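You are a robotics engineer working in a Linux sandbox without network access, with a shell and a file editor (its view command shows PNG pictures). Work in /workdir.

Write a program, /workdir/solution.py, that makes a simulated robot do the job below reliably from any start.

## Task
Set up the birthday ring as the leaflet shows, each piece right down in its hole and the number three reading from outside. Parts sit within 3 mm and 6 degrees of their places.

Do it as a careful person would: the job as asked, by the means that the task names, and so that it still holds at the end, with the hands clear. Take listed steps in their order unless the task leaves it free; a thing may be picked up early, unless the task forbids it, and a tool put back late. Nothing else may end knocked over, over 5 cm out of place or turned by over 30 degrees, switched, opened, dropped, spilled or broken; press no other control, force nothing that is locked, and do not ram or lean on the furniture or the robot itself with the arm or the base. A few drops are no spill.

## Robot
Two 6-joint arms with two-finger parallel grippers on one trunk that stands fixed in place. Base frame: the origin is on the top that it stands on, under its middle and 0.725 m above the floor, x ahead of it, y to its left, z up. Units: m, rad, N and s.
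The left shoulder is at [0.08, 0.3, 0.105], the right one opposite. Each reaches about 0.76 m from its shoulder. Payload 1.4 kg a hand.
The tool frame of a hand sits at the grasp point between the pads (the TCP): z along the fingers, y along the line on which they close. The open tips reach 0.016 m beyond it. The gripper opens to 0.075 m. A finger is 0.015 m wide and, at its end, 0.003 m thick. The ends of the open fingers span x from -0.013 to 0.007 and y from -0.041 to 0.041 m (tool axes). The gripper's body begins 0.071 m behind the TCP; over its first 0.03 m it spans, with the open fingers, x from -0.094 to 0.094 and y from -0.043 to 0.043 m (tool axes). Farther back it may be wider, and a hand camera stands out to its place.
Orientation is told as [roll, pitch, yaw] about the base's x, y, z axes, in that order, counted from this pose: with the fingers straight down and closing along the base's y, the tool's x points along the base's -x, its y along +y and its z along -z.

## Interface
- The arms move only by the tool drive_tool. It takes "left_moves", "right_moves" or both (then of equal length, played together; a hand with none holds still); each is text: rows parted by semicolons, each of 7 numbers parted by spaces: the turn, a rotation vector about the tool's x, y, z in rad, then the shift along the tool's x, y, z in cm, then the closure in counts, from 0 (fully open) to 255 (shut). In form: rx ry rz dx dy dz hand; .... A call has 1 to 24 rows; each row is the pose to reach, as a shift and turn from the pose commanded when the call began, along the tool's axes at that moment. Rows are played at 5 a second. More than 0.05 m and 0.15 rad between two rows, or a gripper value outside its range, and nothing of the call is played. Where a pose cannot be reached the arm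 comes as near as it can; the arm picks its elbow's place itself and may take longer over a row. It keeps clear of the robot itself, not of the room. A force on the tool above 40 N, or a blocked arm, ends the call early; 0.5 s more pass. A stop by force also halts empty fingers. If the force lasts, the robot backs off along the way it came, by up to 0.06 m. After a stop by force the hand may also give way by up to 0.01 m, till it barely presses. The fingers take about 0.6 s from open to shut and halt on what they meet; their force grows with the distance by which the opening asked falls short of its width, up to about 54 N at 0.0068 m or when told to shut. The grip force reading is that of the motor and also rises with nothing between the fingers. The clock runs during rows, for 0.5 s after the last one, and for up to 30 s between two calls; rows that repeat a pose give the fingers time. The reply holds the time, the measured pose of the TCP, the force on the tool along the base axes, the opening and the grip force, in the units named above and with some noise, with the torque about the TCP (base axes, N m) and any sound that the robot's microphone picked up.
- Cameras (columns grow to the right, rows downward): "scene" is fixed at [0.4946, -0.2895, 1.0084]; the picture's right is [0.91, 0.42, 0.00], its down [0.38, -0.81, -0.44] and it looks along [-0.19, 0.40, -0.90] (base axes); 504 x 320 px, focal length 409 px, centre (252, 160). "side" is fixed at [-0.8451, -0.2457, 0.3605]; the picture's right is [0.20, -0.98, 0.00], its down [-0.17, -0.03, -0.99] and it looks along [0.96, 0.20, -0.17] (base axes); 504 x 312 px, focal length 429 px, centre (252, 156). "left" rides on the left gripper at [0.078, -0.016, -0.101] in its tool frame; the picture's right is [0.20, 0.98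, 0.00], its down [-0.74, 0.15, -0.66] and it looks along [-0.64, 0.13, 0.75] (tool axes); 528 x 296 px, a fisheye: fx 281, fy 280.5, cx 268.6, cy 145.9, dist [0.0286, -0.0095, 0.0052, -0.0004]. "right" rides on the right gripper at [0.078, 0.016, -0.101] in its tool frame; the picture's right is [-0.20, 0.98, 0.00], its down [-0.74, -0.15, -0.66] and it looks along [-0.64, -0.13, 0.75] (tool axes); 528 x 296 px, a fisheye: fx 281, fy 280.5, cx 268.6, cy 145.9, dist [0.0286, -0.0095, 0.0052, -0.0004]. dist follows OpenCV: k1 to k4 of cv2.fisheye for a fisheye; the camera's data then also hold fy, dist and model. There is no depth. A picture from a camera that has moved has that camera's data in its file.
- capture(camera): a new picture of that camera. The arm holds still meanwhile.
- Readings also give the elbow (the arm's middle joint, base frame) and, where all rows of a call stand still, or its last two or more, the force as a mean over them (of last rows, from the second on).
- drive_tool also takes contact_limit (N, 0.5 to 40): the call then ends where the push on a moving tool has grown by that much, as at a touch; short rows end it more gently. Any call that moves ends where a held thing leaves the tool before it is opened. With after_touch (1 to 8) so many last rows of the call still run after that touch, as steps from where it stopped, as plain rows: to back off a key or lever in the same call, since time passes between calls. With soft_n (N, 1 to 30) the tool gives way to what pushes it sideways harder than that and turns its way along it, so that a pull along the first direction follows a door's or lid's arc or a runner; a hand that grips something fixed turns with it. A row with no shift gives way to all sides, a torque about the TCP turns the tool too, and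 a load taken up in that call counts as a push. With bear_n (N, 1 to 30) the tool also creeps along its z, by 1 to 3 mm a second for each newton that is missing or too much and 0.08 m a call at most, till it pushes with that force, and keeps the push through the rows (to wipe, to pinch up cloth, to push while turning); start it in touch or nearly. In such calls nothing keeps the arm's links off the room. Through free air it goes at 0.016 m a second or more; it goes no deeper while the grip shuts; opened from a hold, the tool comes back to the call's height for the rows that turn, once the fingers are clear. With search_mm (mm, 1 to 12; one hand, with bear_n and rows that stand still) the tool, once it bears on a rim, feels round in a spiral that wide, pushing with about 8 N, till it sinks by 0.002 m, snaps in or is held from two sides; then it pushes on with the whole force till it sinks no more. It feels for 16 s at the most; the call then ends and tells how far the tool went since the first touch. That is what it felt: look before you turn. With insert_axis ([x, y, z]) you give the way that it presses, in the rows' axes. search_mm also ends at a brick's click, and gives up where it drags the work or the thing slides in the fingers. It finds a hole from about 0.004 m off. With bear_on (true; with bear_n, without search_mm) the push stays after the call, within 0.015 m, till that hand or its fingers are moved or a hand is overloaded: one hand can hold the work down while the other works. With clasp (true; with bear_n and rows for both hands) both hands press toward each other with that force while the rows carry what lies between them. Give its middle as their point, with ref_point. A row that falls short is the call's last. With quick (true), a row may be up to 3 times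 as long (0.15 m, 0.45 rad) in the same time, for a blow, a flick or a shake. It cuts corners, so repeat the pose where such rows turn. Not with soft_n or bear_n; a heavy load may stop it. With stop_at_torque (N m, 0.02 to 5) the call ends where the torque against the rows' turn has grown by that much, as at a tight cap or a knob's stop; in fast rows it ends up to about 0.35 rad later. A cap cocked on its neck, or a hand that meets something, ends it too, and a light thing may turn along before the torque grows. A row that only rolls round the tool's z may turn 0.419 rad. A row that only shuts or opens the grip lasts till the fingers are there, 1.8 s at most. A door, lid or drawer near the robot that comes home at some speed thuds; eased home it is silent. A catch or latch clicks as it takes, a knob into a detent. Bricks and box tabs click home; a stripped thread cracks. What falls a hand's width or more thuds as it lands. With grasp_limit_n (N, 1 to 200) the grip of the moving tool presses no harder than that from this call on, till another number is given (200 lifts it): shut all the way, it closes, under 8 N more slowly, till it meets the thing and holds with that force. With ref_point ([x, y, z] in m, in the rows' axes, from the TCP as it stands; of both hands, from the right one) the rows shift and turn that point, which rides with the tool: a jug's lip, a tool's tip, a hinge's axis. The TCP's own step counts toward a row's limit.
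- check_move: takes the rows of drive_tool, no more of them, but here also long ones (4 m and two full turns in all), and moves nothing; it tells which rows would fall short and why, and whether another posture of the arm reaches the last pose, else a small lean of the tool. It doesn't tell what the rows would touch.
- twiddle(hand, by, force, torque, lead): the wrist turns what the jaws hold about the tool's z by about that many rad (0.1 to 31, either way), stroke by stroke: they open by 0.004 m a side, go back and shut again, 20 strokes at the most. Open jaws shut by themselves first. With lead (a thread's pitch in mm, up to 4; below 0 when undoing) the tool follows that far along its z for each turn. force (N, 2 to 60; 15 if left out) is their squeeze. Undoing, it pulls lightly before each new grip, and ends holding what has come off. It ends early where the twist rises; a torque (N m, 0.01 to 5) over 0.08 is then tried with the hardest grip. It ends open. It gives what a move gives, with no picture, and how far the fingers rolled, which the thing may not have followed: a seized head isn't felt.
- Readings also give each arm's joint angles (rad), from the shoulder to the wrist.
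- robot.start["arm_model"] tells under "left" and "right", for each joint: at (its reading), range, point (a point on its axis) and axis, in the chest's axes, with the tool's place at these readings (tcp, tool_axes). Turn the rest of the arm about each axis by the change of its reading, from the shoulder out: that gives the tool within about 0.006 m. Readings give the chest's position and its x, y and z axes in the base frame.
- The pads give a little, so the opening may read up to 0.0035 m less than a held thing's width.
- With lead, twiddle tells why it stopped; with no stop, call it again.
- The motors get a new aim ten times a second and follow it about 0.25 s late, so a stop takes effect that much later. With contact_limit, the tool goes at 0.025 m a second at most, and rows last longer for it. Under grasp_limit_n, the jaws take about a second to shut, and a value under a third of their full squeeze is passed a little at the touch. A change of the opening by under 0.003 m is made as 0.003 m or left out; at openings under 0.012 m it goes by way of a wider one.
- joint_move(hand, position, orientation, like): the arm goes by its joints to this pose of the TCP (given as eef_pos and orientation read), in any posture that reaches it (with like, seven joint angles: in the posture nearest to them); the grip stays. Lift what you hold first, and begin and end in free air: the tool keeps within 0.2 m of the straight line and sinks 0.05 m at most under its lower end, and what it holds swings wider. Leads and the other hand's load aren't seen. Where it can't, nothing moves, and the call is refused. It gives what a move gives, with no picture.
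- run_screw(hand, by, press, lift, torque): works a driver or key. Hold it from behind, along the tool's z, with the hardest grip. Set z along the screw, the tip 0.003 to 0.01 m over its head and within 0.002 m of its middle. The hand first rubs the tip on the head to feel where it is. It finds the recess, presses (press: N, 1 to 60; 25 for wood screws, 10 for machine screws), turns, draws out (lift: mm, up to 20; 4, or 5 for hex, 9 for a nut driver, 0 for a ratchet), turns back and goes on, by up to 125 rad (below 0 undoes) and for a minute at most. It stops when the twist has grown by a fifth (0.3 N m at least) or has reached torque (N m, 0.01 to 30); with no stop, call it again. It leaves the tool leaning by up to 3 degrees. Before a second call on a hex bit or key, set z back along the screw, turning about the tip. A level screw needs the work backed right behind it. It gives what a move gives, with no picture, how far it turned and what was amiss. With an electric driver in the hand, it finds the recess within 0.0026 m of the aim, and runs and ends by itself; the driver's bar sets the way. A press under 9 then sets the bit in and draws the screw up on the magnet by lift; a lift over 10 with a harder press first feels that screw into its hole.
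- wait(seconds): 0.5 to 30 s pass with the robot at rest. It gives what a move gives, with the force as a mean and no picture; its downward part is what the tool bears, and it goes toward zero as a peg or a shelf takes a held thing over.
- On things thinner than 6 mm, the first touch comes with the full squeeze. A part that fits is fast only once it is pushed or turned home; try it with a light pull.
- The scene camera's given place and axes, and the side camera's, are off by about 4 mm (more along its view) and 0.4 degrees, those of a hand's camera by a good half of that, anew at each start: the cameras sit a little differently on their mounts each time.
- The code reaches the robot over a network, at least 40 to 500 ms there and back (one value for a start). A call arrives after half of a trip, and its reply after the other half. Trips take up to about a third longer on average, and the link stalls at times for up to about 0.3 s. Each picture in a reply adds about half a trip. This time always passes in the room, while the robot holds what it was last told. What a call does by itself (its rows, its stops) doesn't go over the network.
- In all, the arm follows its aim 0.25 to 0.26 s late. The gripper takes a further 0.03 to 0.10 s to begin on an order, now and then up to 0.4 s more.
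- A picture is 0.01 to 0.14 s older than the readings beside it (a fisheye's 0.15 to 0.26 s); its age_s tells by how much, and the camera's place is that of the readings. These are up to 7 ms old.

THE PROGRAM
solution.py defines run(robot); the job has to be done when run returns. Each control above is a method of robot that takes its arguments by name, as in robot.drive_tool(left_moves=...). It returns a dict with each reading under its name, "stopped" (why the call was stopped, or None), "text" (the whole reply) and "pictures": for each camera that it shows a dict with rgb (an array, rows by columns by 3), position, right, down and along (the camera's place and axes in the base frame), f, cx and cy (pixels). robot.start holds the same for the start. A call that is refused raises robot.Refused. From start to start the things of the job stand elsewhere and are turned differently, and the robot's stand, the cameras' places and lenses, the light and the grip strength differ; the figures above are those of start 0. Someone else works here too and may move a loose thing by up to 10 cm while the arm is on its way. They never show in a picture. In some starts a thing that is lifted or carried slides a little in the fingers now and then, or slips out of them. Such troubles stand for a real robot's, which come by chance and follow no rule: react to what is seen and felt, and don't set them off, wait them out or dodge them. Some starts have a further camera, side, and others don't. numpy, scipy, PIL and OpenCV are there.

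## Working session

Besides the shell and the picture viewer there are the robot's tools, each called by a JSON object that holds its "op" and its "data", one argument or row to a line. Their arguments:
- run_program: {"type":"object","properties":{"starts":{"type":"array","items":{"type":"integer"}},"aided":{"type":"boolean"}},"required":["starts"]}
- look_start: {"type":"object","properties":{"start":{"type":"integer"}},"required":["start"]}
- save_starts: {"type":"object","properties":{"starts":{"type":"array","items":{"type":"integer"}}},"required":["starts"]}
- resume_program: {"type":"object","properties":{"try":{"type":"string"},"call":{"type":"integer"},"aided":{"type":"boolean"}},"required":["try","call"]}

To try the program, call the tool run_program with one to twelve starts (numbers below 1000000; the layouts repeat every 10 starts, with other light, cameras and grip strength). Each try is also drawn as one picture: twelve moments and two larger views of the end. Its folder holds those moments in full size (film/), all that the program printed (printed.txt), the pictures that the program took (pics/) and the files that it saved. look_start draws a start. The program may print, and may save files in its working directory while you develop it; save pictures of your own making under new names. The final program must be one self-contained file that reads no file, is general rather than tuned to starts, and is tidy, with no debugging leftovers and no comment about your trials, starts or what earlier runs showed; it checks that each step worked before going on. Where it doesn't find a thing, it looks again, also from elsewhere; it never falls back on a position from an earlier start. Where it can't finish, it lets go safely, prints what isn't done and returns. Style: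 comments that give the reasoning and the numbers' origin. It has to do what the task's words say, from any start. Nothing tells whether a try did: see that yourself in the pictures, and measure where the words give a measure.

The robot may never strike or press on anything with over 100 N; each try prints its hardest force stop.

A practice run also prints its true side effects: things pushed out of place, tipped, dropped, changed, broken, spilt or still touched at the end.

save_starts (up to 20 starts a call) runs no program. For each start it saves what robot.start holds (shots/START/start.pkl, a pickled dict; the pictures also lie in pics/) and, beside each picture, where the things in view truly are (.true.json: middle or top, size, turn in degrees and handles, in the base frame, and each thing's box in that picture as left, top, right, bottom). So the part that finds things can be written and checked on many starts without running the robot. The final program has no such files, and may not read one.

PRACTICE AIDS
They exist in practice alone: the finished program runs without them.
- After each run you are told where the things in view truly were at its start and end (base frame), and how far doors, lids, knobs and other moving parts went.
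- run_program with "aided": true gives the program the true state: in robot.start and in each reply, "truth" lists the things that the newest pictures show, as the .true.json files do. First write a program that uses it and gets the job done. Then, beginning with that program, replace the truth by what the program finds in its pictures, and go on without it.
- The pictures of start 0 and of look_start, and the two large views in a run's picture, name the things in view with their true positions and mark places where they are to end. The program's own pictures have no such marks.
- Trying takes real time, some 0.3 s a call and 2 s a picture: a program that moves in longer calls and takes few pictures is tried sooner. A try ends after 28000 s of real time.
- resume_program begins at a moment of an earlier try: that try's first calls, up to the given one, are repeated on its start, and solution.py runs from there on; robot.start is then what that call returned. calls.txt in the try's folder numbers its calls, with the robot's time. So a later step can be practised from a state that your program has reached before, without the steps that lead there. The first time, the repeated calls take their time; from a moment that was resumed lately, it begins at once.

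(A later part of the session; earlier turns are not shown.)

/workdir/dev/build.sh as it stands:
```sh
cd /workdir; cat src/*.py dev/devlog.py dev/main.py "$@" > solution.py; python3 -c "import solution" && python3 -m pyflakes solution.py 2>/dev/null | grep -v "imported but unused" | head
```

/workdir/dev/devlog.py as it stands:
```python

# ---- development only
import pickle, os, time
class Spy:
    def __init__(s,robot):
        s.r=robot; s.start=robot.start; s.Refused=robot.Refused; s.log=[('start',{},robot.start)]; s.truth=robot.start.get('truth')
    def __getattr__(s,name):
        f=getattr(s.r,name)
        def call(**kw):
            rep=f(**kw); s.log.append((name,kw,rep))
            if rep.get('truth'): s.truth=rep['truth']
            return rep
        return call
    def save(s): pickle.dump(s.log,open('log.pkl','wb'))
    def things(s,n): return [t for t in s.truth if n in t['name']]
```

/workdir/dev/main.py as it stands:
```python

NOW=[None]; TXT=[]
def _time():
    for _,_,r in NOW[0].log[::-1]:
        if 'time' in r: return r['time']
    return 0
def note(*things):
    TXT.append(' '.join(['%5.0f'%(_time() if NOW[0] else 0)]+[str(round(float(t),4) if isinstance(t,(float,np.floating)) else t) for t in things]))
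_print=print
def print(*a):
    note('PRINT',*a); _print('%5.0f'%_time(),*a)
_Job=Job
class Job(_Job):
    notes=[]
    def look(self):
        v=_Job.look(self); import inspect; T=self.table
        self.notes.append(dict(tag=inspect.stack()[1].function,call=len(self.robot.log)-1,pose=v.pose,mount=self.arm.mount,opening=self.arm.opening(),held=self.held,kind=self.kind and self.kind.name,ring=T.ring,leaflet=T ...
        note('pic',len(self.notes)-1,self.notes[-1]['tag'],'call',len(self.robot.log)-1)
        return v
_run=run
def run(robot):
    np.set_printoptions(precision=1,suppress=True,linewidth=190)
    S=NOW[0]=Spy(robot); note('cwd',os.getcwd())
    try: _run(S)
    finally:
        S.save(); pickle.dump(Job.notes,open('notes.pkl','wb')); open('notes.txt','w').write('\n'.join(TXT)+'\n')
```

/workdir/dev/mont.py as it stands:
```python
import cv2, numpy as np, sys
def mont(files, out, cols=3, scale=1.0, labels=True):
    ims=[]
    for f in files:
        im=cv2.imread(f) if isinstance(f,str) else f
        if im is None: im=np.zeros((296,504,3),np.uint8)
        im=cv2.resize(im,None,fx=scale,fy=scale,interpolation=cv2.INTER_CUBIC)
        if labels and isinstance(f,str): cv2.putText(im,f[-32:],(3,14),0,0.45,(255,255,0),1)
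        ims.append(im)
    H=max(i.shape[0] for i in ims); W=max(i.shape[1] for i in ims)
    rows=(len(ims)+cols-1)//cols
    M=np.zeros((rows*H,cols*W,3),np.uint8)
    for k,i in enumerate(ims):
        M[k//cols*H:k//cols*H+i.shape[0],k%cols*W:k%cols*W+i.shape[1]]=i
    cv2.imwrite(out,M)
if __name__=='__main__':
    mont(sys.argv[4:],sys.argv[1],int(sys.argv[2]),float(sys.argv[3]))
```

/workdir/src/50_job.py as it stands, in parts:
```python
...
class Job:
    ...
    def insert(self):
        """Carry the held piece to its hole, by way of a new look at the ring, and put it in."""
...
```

{"op": "run_program", "data": {
  "starts": [130,131,132,133,134,135,136,137,138,139,144,153]
}}

```text
start 130: the program ran to its end; ended at 553 s after 379 calls; force stops 0; side effects: none; picture: runs/021_start130/film.png
truly, at the start (base frame, m): birthday ring middle [0.311, 0.101, 0.01], turned -128.0 degrees; candle holder middle [0.48, 0.353, 0.02], turned -45.0 degrees; red birthday candle middle [0.46, 0.22, 0.051], turned -45.0 degrees; candle holder middle [0.442, 0.315, 0.02], turned -45.0 degrees; yellow birthday candle middle [0.537, 0.296, 0.051], turned -45.0 degrees; candle holder middle [0.404, 0.276, 0.02], turned -45.0 degrees; blue birthday candle middle [0.499, 0.258, 0.051], turned -45.0 degrees; wooden number three middle [0.103, -0.084, 0.043], turned -136.0 degrees; wooden fir tree middle [0.143, -0.044, 0.04], turned -136.0 degrees; wooden toadstool middle [0.066, -0.12, 0.037], turned -136.0 degrees; candle tray middle [0.47, 0.286, 0.009], turned -135.0 degrees; birthday ring leaflet middle [0.505, -0.162, 0.133], turned -133.0 degrees; figure tray middle [0.104, -0.082, 0.009], turned -136.0 degrees
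truly, at the end (base frame, m): birthday ring middle [0.31, 0.102, 0.01], turned -127.0 degrees; candle holder middle [0.321, 0.186, 0.02], turned -69.0 degrees; red birthday candle middle [0.232, 0.069, 0.056], turned -133.0 degrees; candle holder middle [0.378, 0.051, 0.02], turned -90.0 degrees; yellow birthday candle middle [0.378, 0.051, 0.056], turned -91.0 degrees; candle holder middle [0.232, 0.069, 0.02], turned -102.0 degrees; blue birthday candle middle [0.321, 0.186, 0.056], turned -63.0 degrees; wooden number three middle [0.241, 0.151, 0.043], turned -128.0 degrees; wooden fir tree middle [0.3, 0.017, 0.04], turned -59.0 degrees; wooden toadstool middle [0.388, 0.135, 0.037], turned -62.0 degrees; birthday ring leaflet middle [0.505, -0.162, 0.133], turned -133.0 degrees; candle tray middle [0.472, 0.288, 0.009], turned -135.0 degrees; figure tray middle [0.105, -0.085, 0.009], turned -135.0 degrees
The birthday ring is set up.

start 131: the program ran to its end; ended at 651 s after 376 calls; force stops 0; side effects: none; picture: runs/021_start131/film.png
truly, at the start (base frame, m): birthday ring middle [0.308, 0.127, 0.01], turned -140.0 degrees; candle holder middle [0.515, 0.388, 0.02], turned -45.0 degrees; red birthday candle middle [0.496, 0.255, 0.051], turned -45.0 degrees; candle holder middle [0.477, 0.35, 0.02], turned -45.0 degrees; yellow birthday candle middle [0.572, 0.332, 0.051], turned -45.0 degrees; candle holder middle [0.439, 0.312, 0.02], turned -45.0 degrees; blue birthday candle middle [0.534, 0.293, 0.051], turned -45.0 degrees; wooden number three middle [0.137, -0.047, 0.043], turned -135.0 degrees; wooden fir tree middle [0.176, -0.008, 0.04], turned -135.0 degrees; wooden toadstool middle [0.1, -0.084, 0.037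], turned -135.0 degrees; candle tray middle [0.506, 0.322, 0.009], turned -135.0 degrees; birthday ring leaflet middle [0.487, -0.151, 0.133], turned -133.0 degrees; figure tray middle [0.138, -0.046, 0.009], turned -135.0 degrees
truly, at the end (base frame, m): birthday ring middle [0.308, 0.127, 0.01], turned -140.0 degrees; candle holder middle [0.362, 0.061, 0.02], turned -85.0 degrees; red birthday candle middle [0.223, 0.112, 0.056], turned -139.0 degrees; candle holder middle [0.224, 0.112, 0.02], turned -101.0 degrees; yellow birthday candle middle [0.361, 0.061, 0.056], turned -88.0 degrees; candle holder middle [0.337, 0.206, 0.02], turned -62.0 degrees; blue birthday candle middle [0.337, 0.206, 0.056], turned -64.0 degrees; wooden number three middle [0.252, 0.191, 0.043], turned -141.0 degrees; wooden fir tree middle [0.278, 0.047, 0.04], turned -65.0 degrees; wooden toadstool middle [0.391, 0.141, 0.037], turned -77.0 degrees; birthday ring leaflet middle [0.487, -0.151, 0.133], turned -133.0 degrees; candle tray middle [0.509, 0.322, 0.009], turned -135.0 degrees
Trouble: the candle holder is no longer where it was
The birthday ring is set up.

start 132: the program ran to its end; ended at 541 s after 373 calls; force stops 0; side effects: none; picture: runs/021_start132/film.png
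truly, at the start (base frame, m): birthday ring middle [0.257, 0.083, 0.01], turned -135.0 degrees; candle holder middle [0.461, 0.359, 0.02], turned -31.0 degrees; red birthday candle middle [0.474, 0.225, 0.051], turned -31.0 degrees; candle holder middle [0.433, 0.313, 0.02], turned -31.0 degrees; yellow birthday candle middle [0.529, 0.318, 0.051], turned -31.0 degrees; candle holder middle [0.405, 0.266, 0.02], turned -31.0 degrees; blue birthday candle middle [0.502, 0.272, 0.051], turned -31.0 degrees; wooden number three middle [0.108, -0.087, 0.043], turned -134.0 degrees; wooden fir tree middle [0.147, -0.047, 0.04], turned -134.0 degrees; wooden toadstool middle [0.071, -0.125, 0.037], turned -134.0 degrees; candle tray middle [0.467, 0.292, 0.009], turned -121.0 degrees; figure tray middle [0.109, -0.086, 0.009], turned -134.0 degrees; birthday ring leaflet middle [0.57, -0.084, 0.133], turned -130.0 degrees
truly, at the end (base frame, m): birthday ring middle [0.257, 0.084, 0.01], turned -135.0 degrees; candle holder middle [0.279, 0.166, 0.02], turned -55.0 degrees; red birthday candle middle [0.176, 0.062, 0.056], turned -142.0 degrees; candle holder middle [0.318, 0.024, 0.02], turned -90.0 degrees; yellow birthday candle middle [0.318, 0.025, 0.056], turned -90.0 degrees; candle holder middle [0.176, 0.062, 0.02], turned -110.0 degrees; blue birthday candle middle [0.279, 0.167, 0.056], turned -57.0 degrees; wooden number three middle [0.195, 0.142, 0.043], turned -134.0 degrees; wooden fir tree middle [0.236, 0.002, 0.04], turned -78.0 degrees; wooden toadstool middle [0.339, 0.107, 0.037], turned -70.0 degrees; figure tray middle [0.109, -0.087, 0.009], turned -135.0 degrees; candle tray middle [0.472, 0.293, 0.009], turned -120.0 degrees; birthday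 ring leaflet middle [0.57, -0.084, 0.133], turned -130.0 degrees
The birthday ring is set up.

start 133: the program ran to its end; ended at 529 s after 367 calls; force stops 0; side effects: none; picture: runs/021_start133/film.png
truly, at the start (base frame, m): birthday ring middle [0.287, 0.081, 0.01], turned -133.0 degrees; candle holder middle [0.482, 0.351, 0.02], turned -51.0 degrees; red birthday candle middle [0.448, 0.221, 0.051], turned -51.0 degrees; candle holder middle [0.44, 0.317, 0.02], turned -51.0 degrees; yellow birthday candle middle [0.533, 0.288, 0.051], turned -51.0 degrees; candle holder middle [0.398, 0.283, 0.02], turned -51.0 degrees; blue birthday candle middle [0.491, 0.254, 0.051], turned -51.0 degrees; wooden number three middle [0.11, -0.083, 0.043], turned -128.0 degrees; wooden fir tree middle [0.144, -0.039, 0.04], turned -128.0 degrees; wooden toadstool middle [0.078, -0.124, 0.037], turned -128.0 degrees; candle tray middle [0.465, 0.286, 0.009], turned -141.0 degrees; figure tray middle [0.111, -0.081, 0.009], turned -128.0 degrees; birthday ring leaflet middle [0.56, -0.089, 0.133], turned -132.0 degrees
truly, at the end (base frame, m): birthday ring middle [0.287, 0.081, 0.01], turned -133.0 degrees; candle holder middle [0.306, 0.165, 0.02], turned -47.0 degrees; red birthday candle middle [0.206, 0.056, 0.056], turned -137.0 degrees; candle holder middle [0.35, 0.024, 0.02], turned -91.0 degrees; yellow birthday candle middle [0.35, 0.024, 0.056], turned -92.0 degrees; candle holder middle [0.206, 0.056, 0.02], turned -113.0 degrees; blue birthday candle middle [0.306, 0.165, 0.056], turned -73.0 degrees; wooden number three middle [0.223, 0.138, 0.043], turned -133.0 degrees; wooden fir tree middle [0.268, -0.001,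 0.04], turned -77.0 degrees; wooden toadstool middle [0.368, 0.107, 0.037], turned -73.0 degrees; figure tray middle [0.11, -0.084, 0.009], turned -127.0 degrees; candle tray middle [0.468, 0.286, 0.009], turned -141.0 degrees; birthday ring leaflet middle [0.56, -0.089, 0.133], turned -132.0 degrees
Trouble: the candle holder is no longer where it was
The birthday ring is set up.

start 134: the program ran to its end; ended at 667 s after 415 calls; force stops 0; side effects: none; picture: runs/021_start134/film.png
truly, at the start (base frame, m): birthday ring middle [0.276, -0.212, 0.01], turned -90.0 degrees; candle holder middle [0.23, 0.15, 0.02], turned 1.0 degrees; red birthday candle middle [0.313, 0.044, 0.051], turned 1.0 degrees; candle holder middle [0.232, 0.096, 0.02], turned 1.0 degrees; yellow birthday candle middle [0.31, 0.152, 0.051], turned 1.0 degrees; candle holder middle [0.233, 0.042, 0.02], turned 1.0 degrees; blue birthday candle middle [0.311, 0.098, 0.051], turned 1.0 degrees; wooden number three middle [0.289, -0.443, 0.043], turned -87.0 degrees; wooden fir tree middle [0.286, -0.387, 0.04], turned -87.0 degrees; wooden toadstool middle [0.292, -0.495, 0.037], turned -87.0 degrees; figure tray middle [0.289, -0.441, 0.009], turned -87.0 degrees; birthday ring leaflet middle [0.607, -0.171, 0.133], turned -91.0 degrees; candle tray middle [0.272, 0.097, 0.009], turned -89.0 degrees
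truly, at the end (base frame, m): birthday ring middle [0.295, -0.18, 0.01], turned -100.0 degrees; candle holder middle [0.266, -0.1, 0.02], turned -36.0 degrees; red birthday candle middle [0.313, 0.044, 0.051], turned 1.0 degrees; candle holder middle [0.379, -0.194, 0.02], turned -66.0 degrees; yellow birthday candle middle [0.31, 0.152, 0.051], turned 1.0 degrees; candle holder middle [0.241, -0.245, 0.02], turned -102.0 degrees; blue birthday candle middle [0.311, 0.098, 0.051], turned 1.0 degrees; wooden number three middle [0.291, -0.444, 0.043], turned -87.0 degrees; wooden fir tree middle [0.325, -0.259, 0.04], turned -13.0 degrees; wooden toadstool middle [0.302, -0.16, 0.015], turned -55.0 degrees; figure tray middle [0.291, -0.442, 0.009], turned -87.0 degrees; candle tray middle [0.272, 0.097, 0.009], turned -89.0 degrees; birthday ring leaflet middle [0.607, -0.171, 0.133], turned -91.0 degrees
Trouble: the candle holder is no longer where it was
Trouble: the toadstool does not go into its hole
Trouble: the hole is not where it was
Trouble: the hole is not where it was
Trouble: the hole is not where it was
Trouble: the hole is not where it was
Trouble: the hole is not where it was
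Giving up: 6 attempts have failed
Not done (hole 0 is the front one): toadstool in hole 4, number three in hole 0, red candle in hole 1, yellow candle in hole 3, blue candle in hole 5

start 135: the program ran to its end; ended at 581 s after 415 calls; force stops 0; side effects: none; picture: runs/021_start135/film.png
truly, at the start (base frame, m): birthday ring middle [0.347, 0.14, 0.01], turned -134.0 degrees; candle holder middle [0.515, 0.398, 0.02], turned -46.0 degrees; red birthday candle middle [0.494, 0.266, 0.051], turned -46.0 degrees; candle holder middle [0.476, 0.361, 0.02], turned -46.0 degrees; yellow birthday candle middle [0.571, 0.341, 0.051], turned -46.0 degrees; candle holder middle [0.438, 0.323, 0.02], turned -46.0 degrees; blue birthday candle middle [0.532, 0.304, 0.051], turned -46.0 degrees; wooden number three middle [0.122, -0.076, 0.043], turned -138.0 degrees; wooden fir tree middle [0.164, -0.038, 0.04], turned -138.0 degrees; wooden toadstool middle [0.084, -0.111, 0.037], turned -138.0 degrees; birthday ring leaflet middle [0.495, -0.165, 0.133], turned -128.0 degrees; candle tray middle [0.504, 0.332, 0.009], turned -136.0 degrees; figure tray middle [0.124, -0.074, 0.009], turned -138.0 degrees
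truly, at the end (base frame, m): birthday ring middle [0.347, 0.14, 0.01], turned -134.0 degrees; candle holder middle [0.367, 0.222, 0.02], turned -67.0 degrees; red birthday candle middle [0.265, 0.116, 0.056], turned -121.0 degrees; candle holder middle [0.408, 0.081, 0.02], turned -77.0 degrees; yellow birthday candle middle [0.408, 0.081, 0.056], turned -101.0 degrees; candle holder middle [0.265, 0.116, 0.02], turned -86.0 degrees; blue birthday candle middle [0.366, 0.222, 0.056], turned -60.0 degrees; wooden number three middle [0.284, 0.197, 0.043], turned -134.0 degrees; wooden fir tree middle [0.327, 0.057, 0.04], turned -56.0 degrees; wooden toadstool middle [0.428, 0.164, 0.037], turned -62.0 degrees; birthday ring leaflet middle [0.495, -0.165, 0.133], turned -128.0 degrees; candle tray middle [0.508, 0.331, 0.009], turned -135.0 degrees; figure tray middle [0.125, -0.077, 0.009], turned -138.0 degrees
The birthday ring is set up.

start 136: the program ran to its end; ended at 632 s after 392 calls; force stops 0; side effects: none; picture: runs/021_start136/film.png
truly, at the start (base frame, m): birthday ring middle [0.293, 0.098, 0.01], turned -140.0 degrees; candle holder middle [0.464, 0.347, 0.02], turned -36.0 degrees; red birthday candle middle [0.466, 0.212, 0.051], turned -36.0 degrees; candle holder middle [0.432, 0.303, 0.02], turned -36.0 degrees; yellow birthday candle middle [0.529, 0.3, 0.051], turned -36.0 degrees; candle holder middle [0.401, 0.259, 0.02], turned -36.0 degrees; blue birthday candle middle [0.498, 0.256, 0.051], turned -36.0 degrees; wooden number three middle [0.099, -0.089, 0.043], turned -138.0 degrees; wooden fir tree middle [0.14, -0.051, 0.04], turned -138.0 degrees; wooden toadstool middle [0.06, -0.124,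 0.037], turned -138.0 degrees; candle tray middle [0.465, 0.279, 0.009], turned -126.0 degrees; figure tray middle [0.1, -0.087, 0.009], turned -138.0 degrees; birthday ring leaflet middle [0.563, -0.09, 0.133], turned -131.0 degrees
truly, at the end (base frame, m): birthday ring middle [0.294, 0.096, 0.01], turned -140.0 degrees; candle holder middle [0.21, 0.081, 0.02], turned -106.0 degrees; red birthday candle middle [0.21, 0.081, 0.056], turned -136.0 degrees; candle holder middle [0.323, 0.176, 0.02], turned -55.0 degrees; yellow birthday candle middle [0.349, 0.032, 0.056], turned -89.0 degrees; candle holder middle [0.349, 0.031, 0.02], turned -107.0 degrees; blue birthday candle middle [0.322, 0.177, 0.056], turned -58.0 degrees; wooden number three middle [0.237, 0.16, 0.043], turned -141.0 degrees; wooden fir tree middle [0.265, 0.016, 0.04], turned -75.0 degrees; wooden toadstool middle [0.377, 0.111, 0.037], turned -57.0 degrees; figure tray middle [0.102, -0.089, 0.009], turned -139.0 degrees; candle tray middle [0.47, 0.279, 0.009], turned -125.0 degrees; birthday ring leaflet middle [0.563, -0.09, 0.133], turned -131.0 degrees
The birthday ring is set up.

start 137: the program ran to its end; ended at 605 s after 388 calls; force stops 0; side effects: none; picture: runs/021_start137/film.png
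truly, at the start (base frame, m): birthday ring middle [0.332, 0.14, 0.01], turned -140.0 degrees; candle holder middle [0.523, 0.4, 0.02], turned -47.0 degrees; red birthday candle middle [0.498, 0.268, 0.051], turned -47.0 degrees; candle holder middle [0.483, 0.363, 0.02], turned -47.0 degrees; yellow birthday candle middle [0.577, 0.341, 0.051], turned -47.0 degrees; candle holder middle [0.444, 0.326, 0.02], turned -47.0 degrees; blue birthday candle middle [0.538, 0.304, 0.051], turned -47.0 degrees; wooden number three middle [0.122, -0.074, 0.043], turned -144.0 degrees; wooden fir tree middle [0.167, -0.041, 0.04], turned -144.0 degrees; wooden toadstool middle [0.08, -0.104, 0.037], turned -144.0 degrees; birthday ring leaflet middle [0.508, -0.179, 0.133], turned -137.0 degrees; candle tray middle [0.511, 0.334, 0.009], turned -137.0 degrees; figure tray middle [0.124, -0.073, 0.009], turned -144.0 degrees
truly, at the end (base frame, m): birthday ring middle [0.331, 0.139, 0.01], turned -139.0 degrees; candle holder middle [0.387, 0.074, 0.02], turned -97.0 degrees; red birthday candle middle [0.248, 0.123, 0.056], turned -125.0 degrees; candle holder middle [0.248, 0.122, 0.02], turned -91.0 degrees; yellow birthday candle middle [0.387, 0.074, 0.056], turned -97.0 degrees; candle holder middle [0.359, 0.219, 0.02], turned -59.0 degrees; blue birthday candle middle [0.359, 0.219, 0.056], turned -59.0 degrees; wooden number three middle [0.275, 0.202, 0.043], turned -141.0 degrees; wooden fir tree middle [0.303, 0.058, 0.04], turned -54.0 degrees; wooden toadstool middle [0.415, 0.154, 0.037], turned -68.0 degrees; birthday ring leaflet middle [0.508, -0.179, 0.133], turned -137.0 degrees; candle tray middle [0.514, 0.333, 0.009], turned -137.0 degrees;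 figure tray middle [0.124, -0.075, 0.009], turned -144.0 degrees
The birthday ring is set up.

start 138: the program ran to its end; ended at 584 s after 393 calls; force stops 0; side effects: none; picture: runs/021_start138/film.png
truly, at the start (base frame, m): birthday ring middle [0.3, 0.118, 0.01], turned -138.0 degrees; candle holder middle [0.471, 0.36, 0.02], turned -37.0 degrees; red birthday candle middle [0.471, 0.226, 0.051], turned -37.0 degrees; candle holder middle [0.439, 0.317, 0.02], turned -37.0 degrees; yellow birthday candle middle [0.535, 0.312, 0.051], turned -37.0 degrees; candle holder middle [0.407, 0.274, 0.02], turned -37.0 degrees; blue birthday candle middle [0.503, 0.269, 0.051], turned -37.0 degrees; wooden number three middle [0.114, -0.083, 0.043], turned -136.0 degrees; wooden fir tree middle [0.155, -0.044, 0.04], turned -136.0 degrees; wooden toadstool middle [0.077, -0.119, 0.037], turned -136.0 degrees; candle tray middle [0.471, 0.293, 0.009], turned -127.0 degrees; birthday ring leaflet middle [0.495, -0.188, 0.133], turned -134.0 degrees; blue key tray middle [0.495, 0.318, -0.177], turned -135.0 degrees; figure tray middle [0.116, -0.082, 0.009], turned -136.0 degrees
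truly, at the end (base frame, m): birthday ring middle [0.299, 0.119, 0.01], turned -137.0 degrees; candle holder middle [0.323, 0.201, 0.02], turned -73.0 degrees; red birthday candle middle [0.216, 0.101, 0.056], turned -136.0 degrees; candle holder middle [0.357, 0.057, 0.02], turned -75.0 degrees; yellow birthday candle middle [0.357, 0.057, 0.056], turned -106.0 degrees; candle holder middle [0.216, 0.101, 0.02], turned -86.0 degrees; blue birthday candle middle [0.323, 0.2, 0.056], turned -55.0 degrees; wooden number three middle [0.239, 0.181, 0.043], turned -138.0 degrees; wooden fir tree middle [0.274, 0.039, 0.04], turned -73.0 degrees; wooden toadstool middle [0.381, 0.139, 0.037], turned -66.0 degrees; birthday ring leaflet middle [0.495, -0.188, 0.133], turned -134.0 degrees; candle tray middle [0.472, 0.295, 0.009], turned -127.0 degrees; figure tray middle [0.117, -0.083, 0.009], turned -136.0 degrees
truly, parts that move: brown carton left wall turns from 90 (shut) to 0 (open) degrees: 2 at the start, 2 to 2 on the way, 2 at the end; brown carton left bottom flap turns from 90 (shut) to 0 (open) degrees: 0 at the start, 0 to 0 on the way, 0 at the end; brown carton back wall turns from 90 (shut) to 0 (open) degrees: 178 at the start, 178 to 178 on the way, 178 at the end; brown carton back bottom flap turns from 90 (shut) to 0 (open) degrees: 0 at the start, 0 to 0 on the way, 0 at the end; brown carton back top flap turns from 90 (shut) to 0 (open) degrees: 0 at the start, 0 to 0 on the way, 0 at the end
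The birthday ring is set up.

start 139: the program ran to its end; ended at 655 s after 370 calls; force stops 0; side effects: none; picture: runs/021_start139/film.png
truly, at the start (base frame, m): birthday ring middle [0.291, 0.114, 0.01], turned -123.0 degrees; candle holder middle [0.472, 0.361, 0.02], turned -42.0 degrees; red birthday candle middle [0.46, 0.227, 0.051], turned -42.0 degrees; candle holder middle [0.436, 0.32, 0.02], turned -42.0 degrees; yellow birthday candle middle [0.532, 0.307, 0.051], turned -42.0 degrees; candle holder middle [0.4, 0.28, 0.02], turned -42.0 degrees; blue birthday candle middle [0.496, 0.267, 0.051], turned -42.0 degrees; wooden number three middle [0.106, -0.078, 0.043], turned -135.0 degrees; wooden fir tree middle [0.146, -0.038, 0.04], turned -135.0 degrees; wooden toadstool middle [0.069, -0.114, 0.037], turned -135.0 degrees; candle tray middle [0.466, 0.294, 0.009], turned -132.0 degrees; birthday ring leaflet middle [0.496, -0.145, 0.133], turned -145.0 degrees; figure tray middle [0.108, -0.076, 0.009], turned -135.0 degrees
truly, at the end (base frame, m): birthday ring middle [0.29, 0.115, 0.01], turned -123.0 degrees; candle holder middle [0.214, 0.076, 0.02], turned -104.0 degrees; red birthday candle middle [0.214, 0.076, 0.056], turned -135.0 degrees; candle holder middle [0.295, 0.2, 0.02], turned -83.0 degrees; yellow birthday candle middle [0.362, 0.069, 0.056], turned -76.0 degrees; candle holder middle [0.362, 0.068, 0.02], turned -105.0 degrees; blue birthday candle middle [0.295, 0.2, 0.056], turned -62.0 degrees; wooden number three middle [0.218, 0.16, 0.043], turned -123.0 degrees; wooden fir tree middle [0.286, 0.03, 0.04], turned -69.0 degrees; wooden toadstool middle [0.366, 0.153, 0.037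], turned -61.0 degrees; birthday ring leaflet middle [0.496, -0.145, 0.133], turned -145.0 degrees; candle tray middle [0.469, 0.293, 0.009], turned -131.0 degrees; figure tray middle [0.107, -0.079, 0.009], turned -135.0 degrees
The birthday ring is set up.

start 144: the program ran to its end; ended at 600 s after 402 calls; force stops 0; side effects: none; picture: runs/021_start144/film.png
truly, at the start (base frame, m): birthday ring middle [0.276, -0.212, 0.01], turned -90.0 degrees; candle holder middle [0.23, 0.15, 0.02], turned 1.0 degrees; red birthday candle middle [0.313, 0.044, 0.051], turned 1.0 degrees; candle holder middle [0.232, 0.096, 0.02], turned 1.0 degrees; yellow birthday candle middle [0.31, 0.152, 0.051], turned 1.0 degrees; candle holder middle [0.233, 0.042, 0.02], turned 1.0 degrees; blue birthday candle middle [0.311, 0.098, 0.051], turned 1.0 degrees; wooden number three middle [0.289, -0.443, 0.043], turned -87.0 degrees; wooden fir tree middle [0.286, -0.387, 0.04], turned -87.0 degrees; wooden toadstool middle [0.292, -0.495, 0.037], turned -87.0 degrees; figure tray middle [0.289, -0.441, 0.009], turned -87.0 degrees; birthday ring leaflet middle [0.607, -0.171, 0.133], turned -91.0 degrees; candle tray middle [0.272, 0.097, 0.009], turned -89.0 degrees; blue key tray middle [0.275, 0.125, -0.177], turned -90.0 degrees
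truly, at the end (base frame, m): birthday ring middle [0.276, -0.212, 0.01], turned -90.0 degrees; candle holder middle [0.233, -0.138, 0.02], turned -25.0 degrees; red birthday candle middle [0.233, -0.285, 0.056], turned -96.0 degrees; candle holder middle [0.361, -0.212, 0.02], turned -54.0 degrees; yellow birthday candle middle [0.361, -0.212, 0.056], turned -54.0 degrees; candle holder middle [0.233, -0.286, 0.02], turned -74.0 degrees; blue birthday candle middle [0.233, -0.138, 0.056], turned -13.0 degrees; wooden number three middle [0.191, -0.214, 0.043], turned -87.0 degrees; wooden fir tree middle [0.318, -0.286, 0.04], turned -11.0 degrees; wooden toadstool middle [0.318, -0.138, 0.037], turned -16.0 degrees; figure tray middle [0.292, -0.442, 0.009], turned -87.0 degrees; candle tray middle [0.273, 0.103, 0.009], turned -88.0 degrees; birthday ring leaflet middle [0.607, -0.171, 0.133], turned -91.0 degrees
truly, parts that move: brown carton left wall turns from 90 (shut) to 0 (open) degrees: 2 at the start, 2 to 2 on the way, 2 at the end; brown carton left bottom flap turns from 90 (shut) to 0 (open) degrees: 0 at the start, 0 to 0 on the way, 0 at the end
The birthday ring is set up.

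start 153: the program ran to its end; ended at 567 s after 375 calls; force stops 0; side effects: none; picture: runs/021_start153/film.png
truly, at the start (base frame, m): birthday ring middle [0.287, 0.081, 0.01], turned -133.0 degrees; candle holder middle [0.482, 0.351, 0.02], turned -51.0 degrees; red birthday candle middle [0.448, 0.221, 0.051], turned -51.0 degrees; candle holder middle [0.44, 0.317, 0.02], turned -51.0 degrees; yellow birthday candle middle [0.533, 0.288, 0.051], turned -51.0 degrees; candle holder middle [0.398, 0.283, 0.02], turned -51.0 degrees; blue birthday candle middle [0.491, 0.254, 0.051], turned -51.0 degrees; wooden number three middle [0.11, -0.083, 0.043], turned -128.0 degrees; wooden fir tree middle [0.144, -0.039, 0.04], turned -128.0 degrees; wooden toadstool middle [0.078, -0.124, 0.037], turned -128.0 degrees; candle tray middle [0.465, 0.286, 0.009], turned -141.0 degrees; figure tray middle [0.111, -0.081, 0.009], turned -128.0 degrees; birthday ring leaflet middle [0.56, -0.089, 0.133], turned -132.0 degrees
truly, at the end (base frame, m): birthday ring middle [0.284, 0.085, 0.01], turned -133.0 degrees; candle holder middle [0.203, 0.06, 0.02], turned -112.0 degrees; red birthday candle middle [0.203, 0.061, 0.056], turned -137.0 degrees; candle holder middle [0.304, 0.167, 0.02], turned -81.0 degrees; yellow birthday candle middle [0.346, 0.026, 0.056], turned -92.0 degrees; candle holder middle [0.346, 0.026, 0.02], turned -98.0 degrees; blue birthday candle middle [0.304, 0.168, 0.056], turned -73.0 degrees; wooden number three middle [0.221, 0.142, 0.043], turned -137.0 degrees; wooden fir tree middle [0.264, 0.002, 0.04], turned -69.0 degrees; wooden toadstool middle [0.365, 0.109, 0.037], turned -64.0 degrees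; figure tray middle [0.112, -0.083, 0.009], turned -128.0 degrees; candle tray middle [0.47, 0.285, 0.009], turned -141.0 degrees; birthday ring leaflet middle [0.56, -0.089, 0.133], turned -132.0 degrees
The birthday ring is set up.
```

View /workdir/runs/021_start134/film.png

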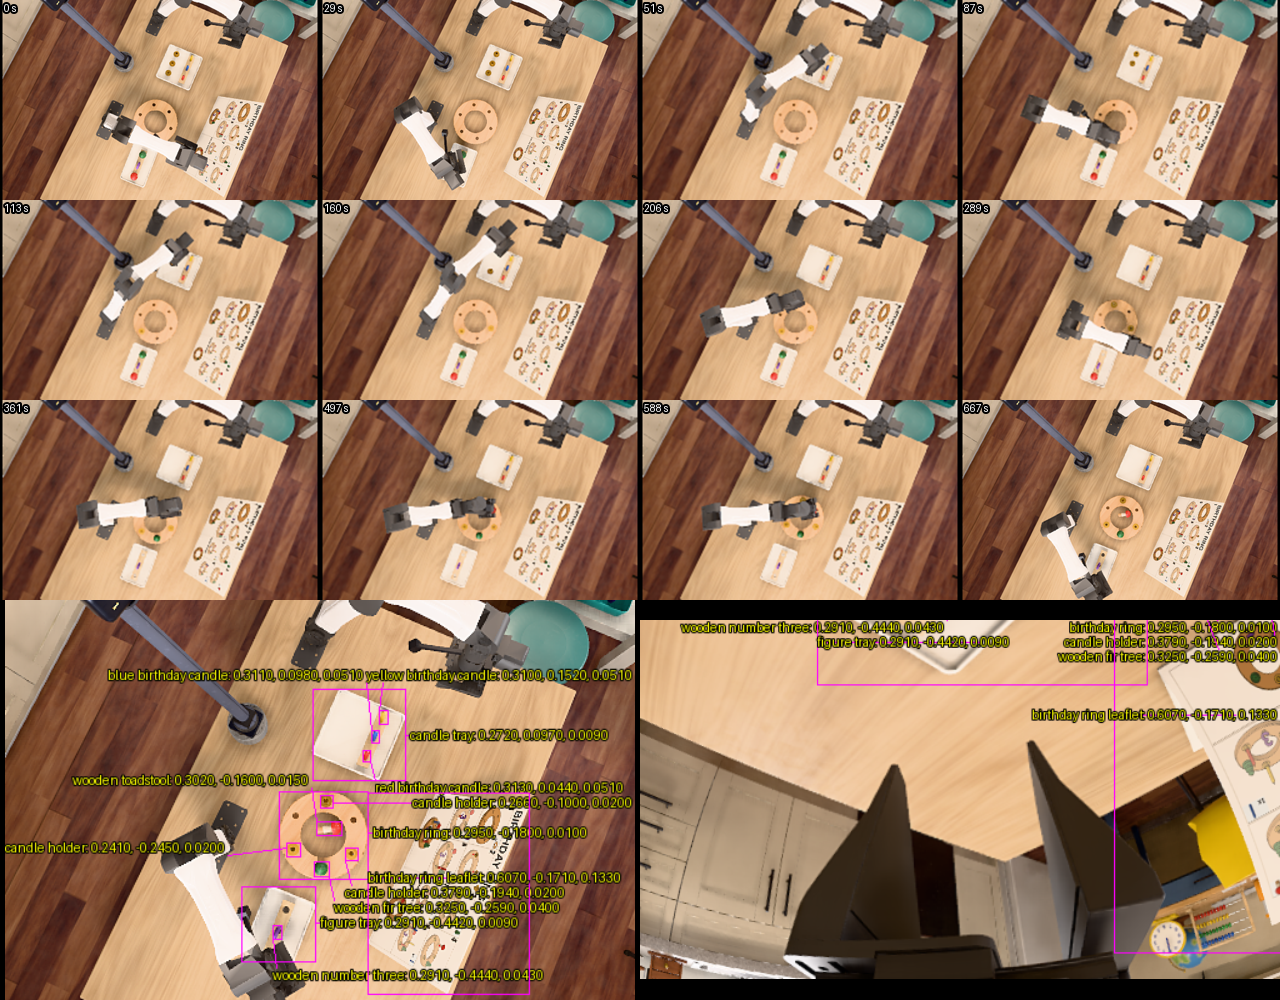

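```bash
cd /workdir && cp solution.py final_021.py && ls runs/021_start134 && ls runs/021_start134/pics | grep png | wc -l && grep -n capture runs/021_start134/calls.txt | awk '{printf "%s ", $0; if (NR%3==0) print ""}' | cut -c1-200 | sed -n 10,32p; sh dev/build.sh
```

```text
calls.txt
film
film.png
pics
printed.txt
solution.py
84
98:98 155.6 s capture 100:100 159.1 s capture 106:106 167.1 s capture 
108:108 170.0 s capture 112:112 174.0 s capture 115:115 177.0 s capture 
121:121 188.2 s capture 125:125 196.2 s capture 128:128 200.2 s capture 
141:141 220.8 s capture 145:145 230.7 s capture 155:155 243.1 s capture 
159:159 247.7 s capture 161:161 253.7 s capture 163:163 257.6 s capture 
167:167 261.4 s capture 170:170 264.4 s capture 176:176 274.6 s capture 
180:180 282.4 s capture 183:183 286.6 s capture 190:190 299.0 s capture 
194:194 303.9 s capture 196:196 308.6 s capture 198:198 312.4 s capture 
202:202 316.4 s capture 205:205 319.6 s capture 211:211 330.0 s capture 
215:215 338.2 s capture 218:218 342.5 s capture 229:229 361.3 s capture 
233:233 372.9 s capture 246:246 393.5 s capture 249:249 397.5 s capture 
267:267 424.0 s capture 270:270 428.6 s capture 288:288 453.3 s capture 
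291:291 457.1 s capture 306:306 481.2 s capture 309:309 485.3 s capture 
325:325 508.5 s capture 328:328 512.7 s capture 342:342 535.8 s capture 
345:345 540.4 s capture 360:360 564.0 s capture 364:364 572.0 s capture 
370:370 581.9 s capture 374:374 590.3 s capture 380:380 600.5 s capture 
384:384 608.9 s capture 390:390 618.8 s capture 394:394 627.2 s capture 
400:400 637.4 s capture 404:404 645.8 s capture 
```

{"op": "run_program", "data": {
  "starts": [134]
}}

```text
start 134: the program ran to its end; ended at 704 s after 434 calls; force stops 0; side effects: none; picture: runs/022_start134/film.png
truly, at the start (base frame, m): birthday ring middle [0.276, -0.212, 0.01], turned -90.0 degrees; candle holder middle [0.23, 0.15, 0.02], turned 1.0 degrees; red birthday candle middle [0.313, 0.044, 0.051], turned 1.0 degrees; candle holder middle [0.232, 0.096, 0.02], turned 1.0 degrees; yellow birthday candle middle [0.31, 0.152, 0.051], turned 1.0 degrees; candle holder middle [0.233, 0.042, 0.02], turned 1.0 degrees; blue birthday candle middle [0.311, 0.098, 0.051], turned 1.0 degrees; wooden number three middle [0.289, -0.443, 0.043], turned -87.0 degrees; wooden fir tree middle [0.286, -0.387, 0.04], turned -87.0 degrees; wooden toadstool middle [0.292, -0.495, 0.037], turned -87.0 degrees; figure tray middle [0.289, -0.441, 0.009], turned -87.0 degrees; birthday ring leaflet middle [0.607, -0.171, 0.133], turned -91.0 degrees; candle tray middle [0.272, 0.097, 0.009], turned -89.0 degrees
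truly, at the end (base frame, m): birthday ring middle [0.275, -0.211, 0.01], turned -91.0 degrees; candle holder middle [0.233, -0.137, 0.02], turned -34.0 degrees; red birthday candle middle [0.231, -0.284, 0.056], turned -95.0 degrees; candle holder middle [0.36, -0.212, 0.02], turned -57.0 degrees; yellow birthday candle middle [0.36, -0.212, 0.056], turned -46.0 degrees; candle holder middle [0.231, -0.284, 0.02], turned -78.0 degrees; blue birthday candle middle [0.233, -0.136, 0.056], turned -5.0 degrees; wooden number three middle [0.19, -0.212, 0.043], turned -91.0 degrees; wooden fir tree middle [0.316, -0.285, 0.04], turned -8.0 degrees; wooden toadstool middle [0.318, -0.138, 0.037], turned -17.0 degrees; figure tray middle [0.293, -0.442, 0.009], turned -87.0 degrees; candle tray middle [0.273, 0.098, 0.009], turned -88.0 degrees; birthday ring leaflet middle [0.607, -0.171, 0.133], turned -91.0 degrees
  231 Trouble: the arm can't get there
  704 The birthday ring is set up.
```

```bash
cd /workdir && python3 - <<'E'
import sys,glob,cv2; sys.path.insert(0,'dev')
from mont import mont
fs=sorted(glob.glob('runs/021_start134/pics/*.png')); print([f.split('/')[-1] for f in fs[54:70]])
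ims=[]
for f in fs[55:67]:
    im=cv2.imread(f); cv2.putText(im,f.split('/')[-1],(4,16),0,.55,(255,255,0),2); ims.append(im)
mont(ims,'v/a.png',3)
E
```

```text
['232_right.png', '236_right.png', '239_right.png', '246_right.png', '250_right.png', '253_right.png', '266_right.png', '270_right.png', '284_right.png', '287_right.png', '306_right.png', '310_right.png', '329_right.png', '332_right.png', '348_right.png', '351_right.png']
```

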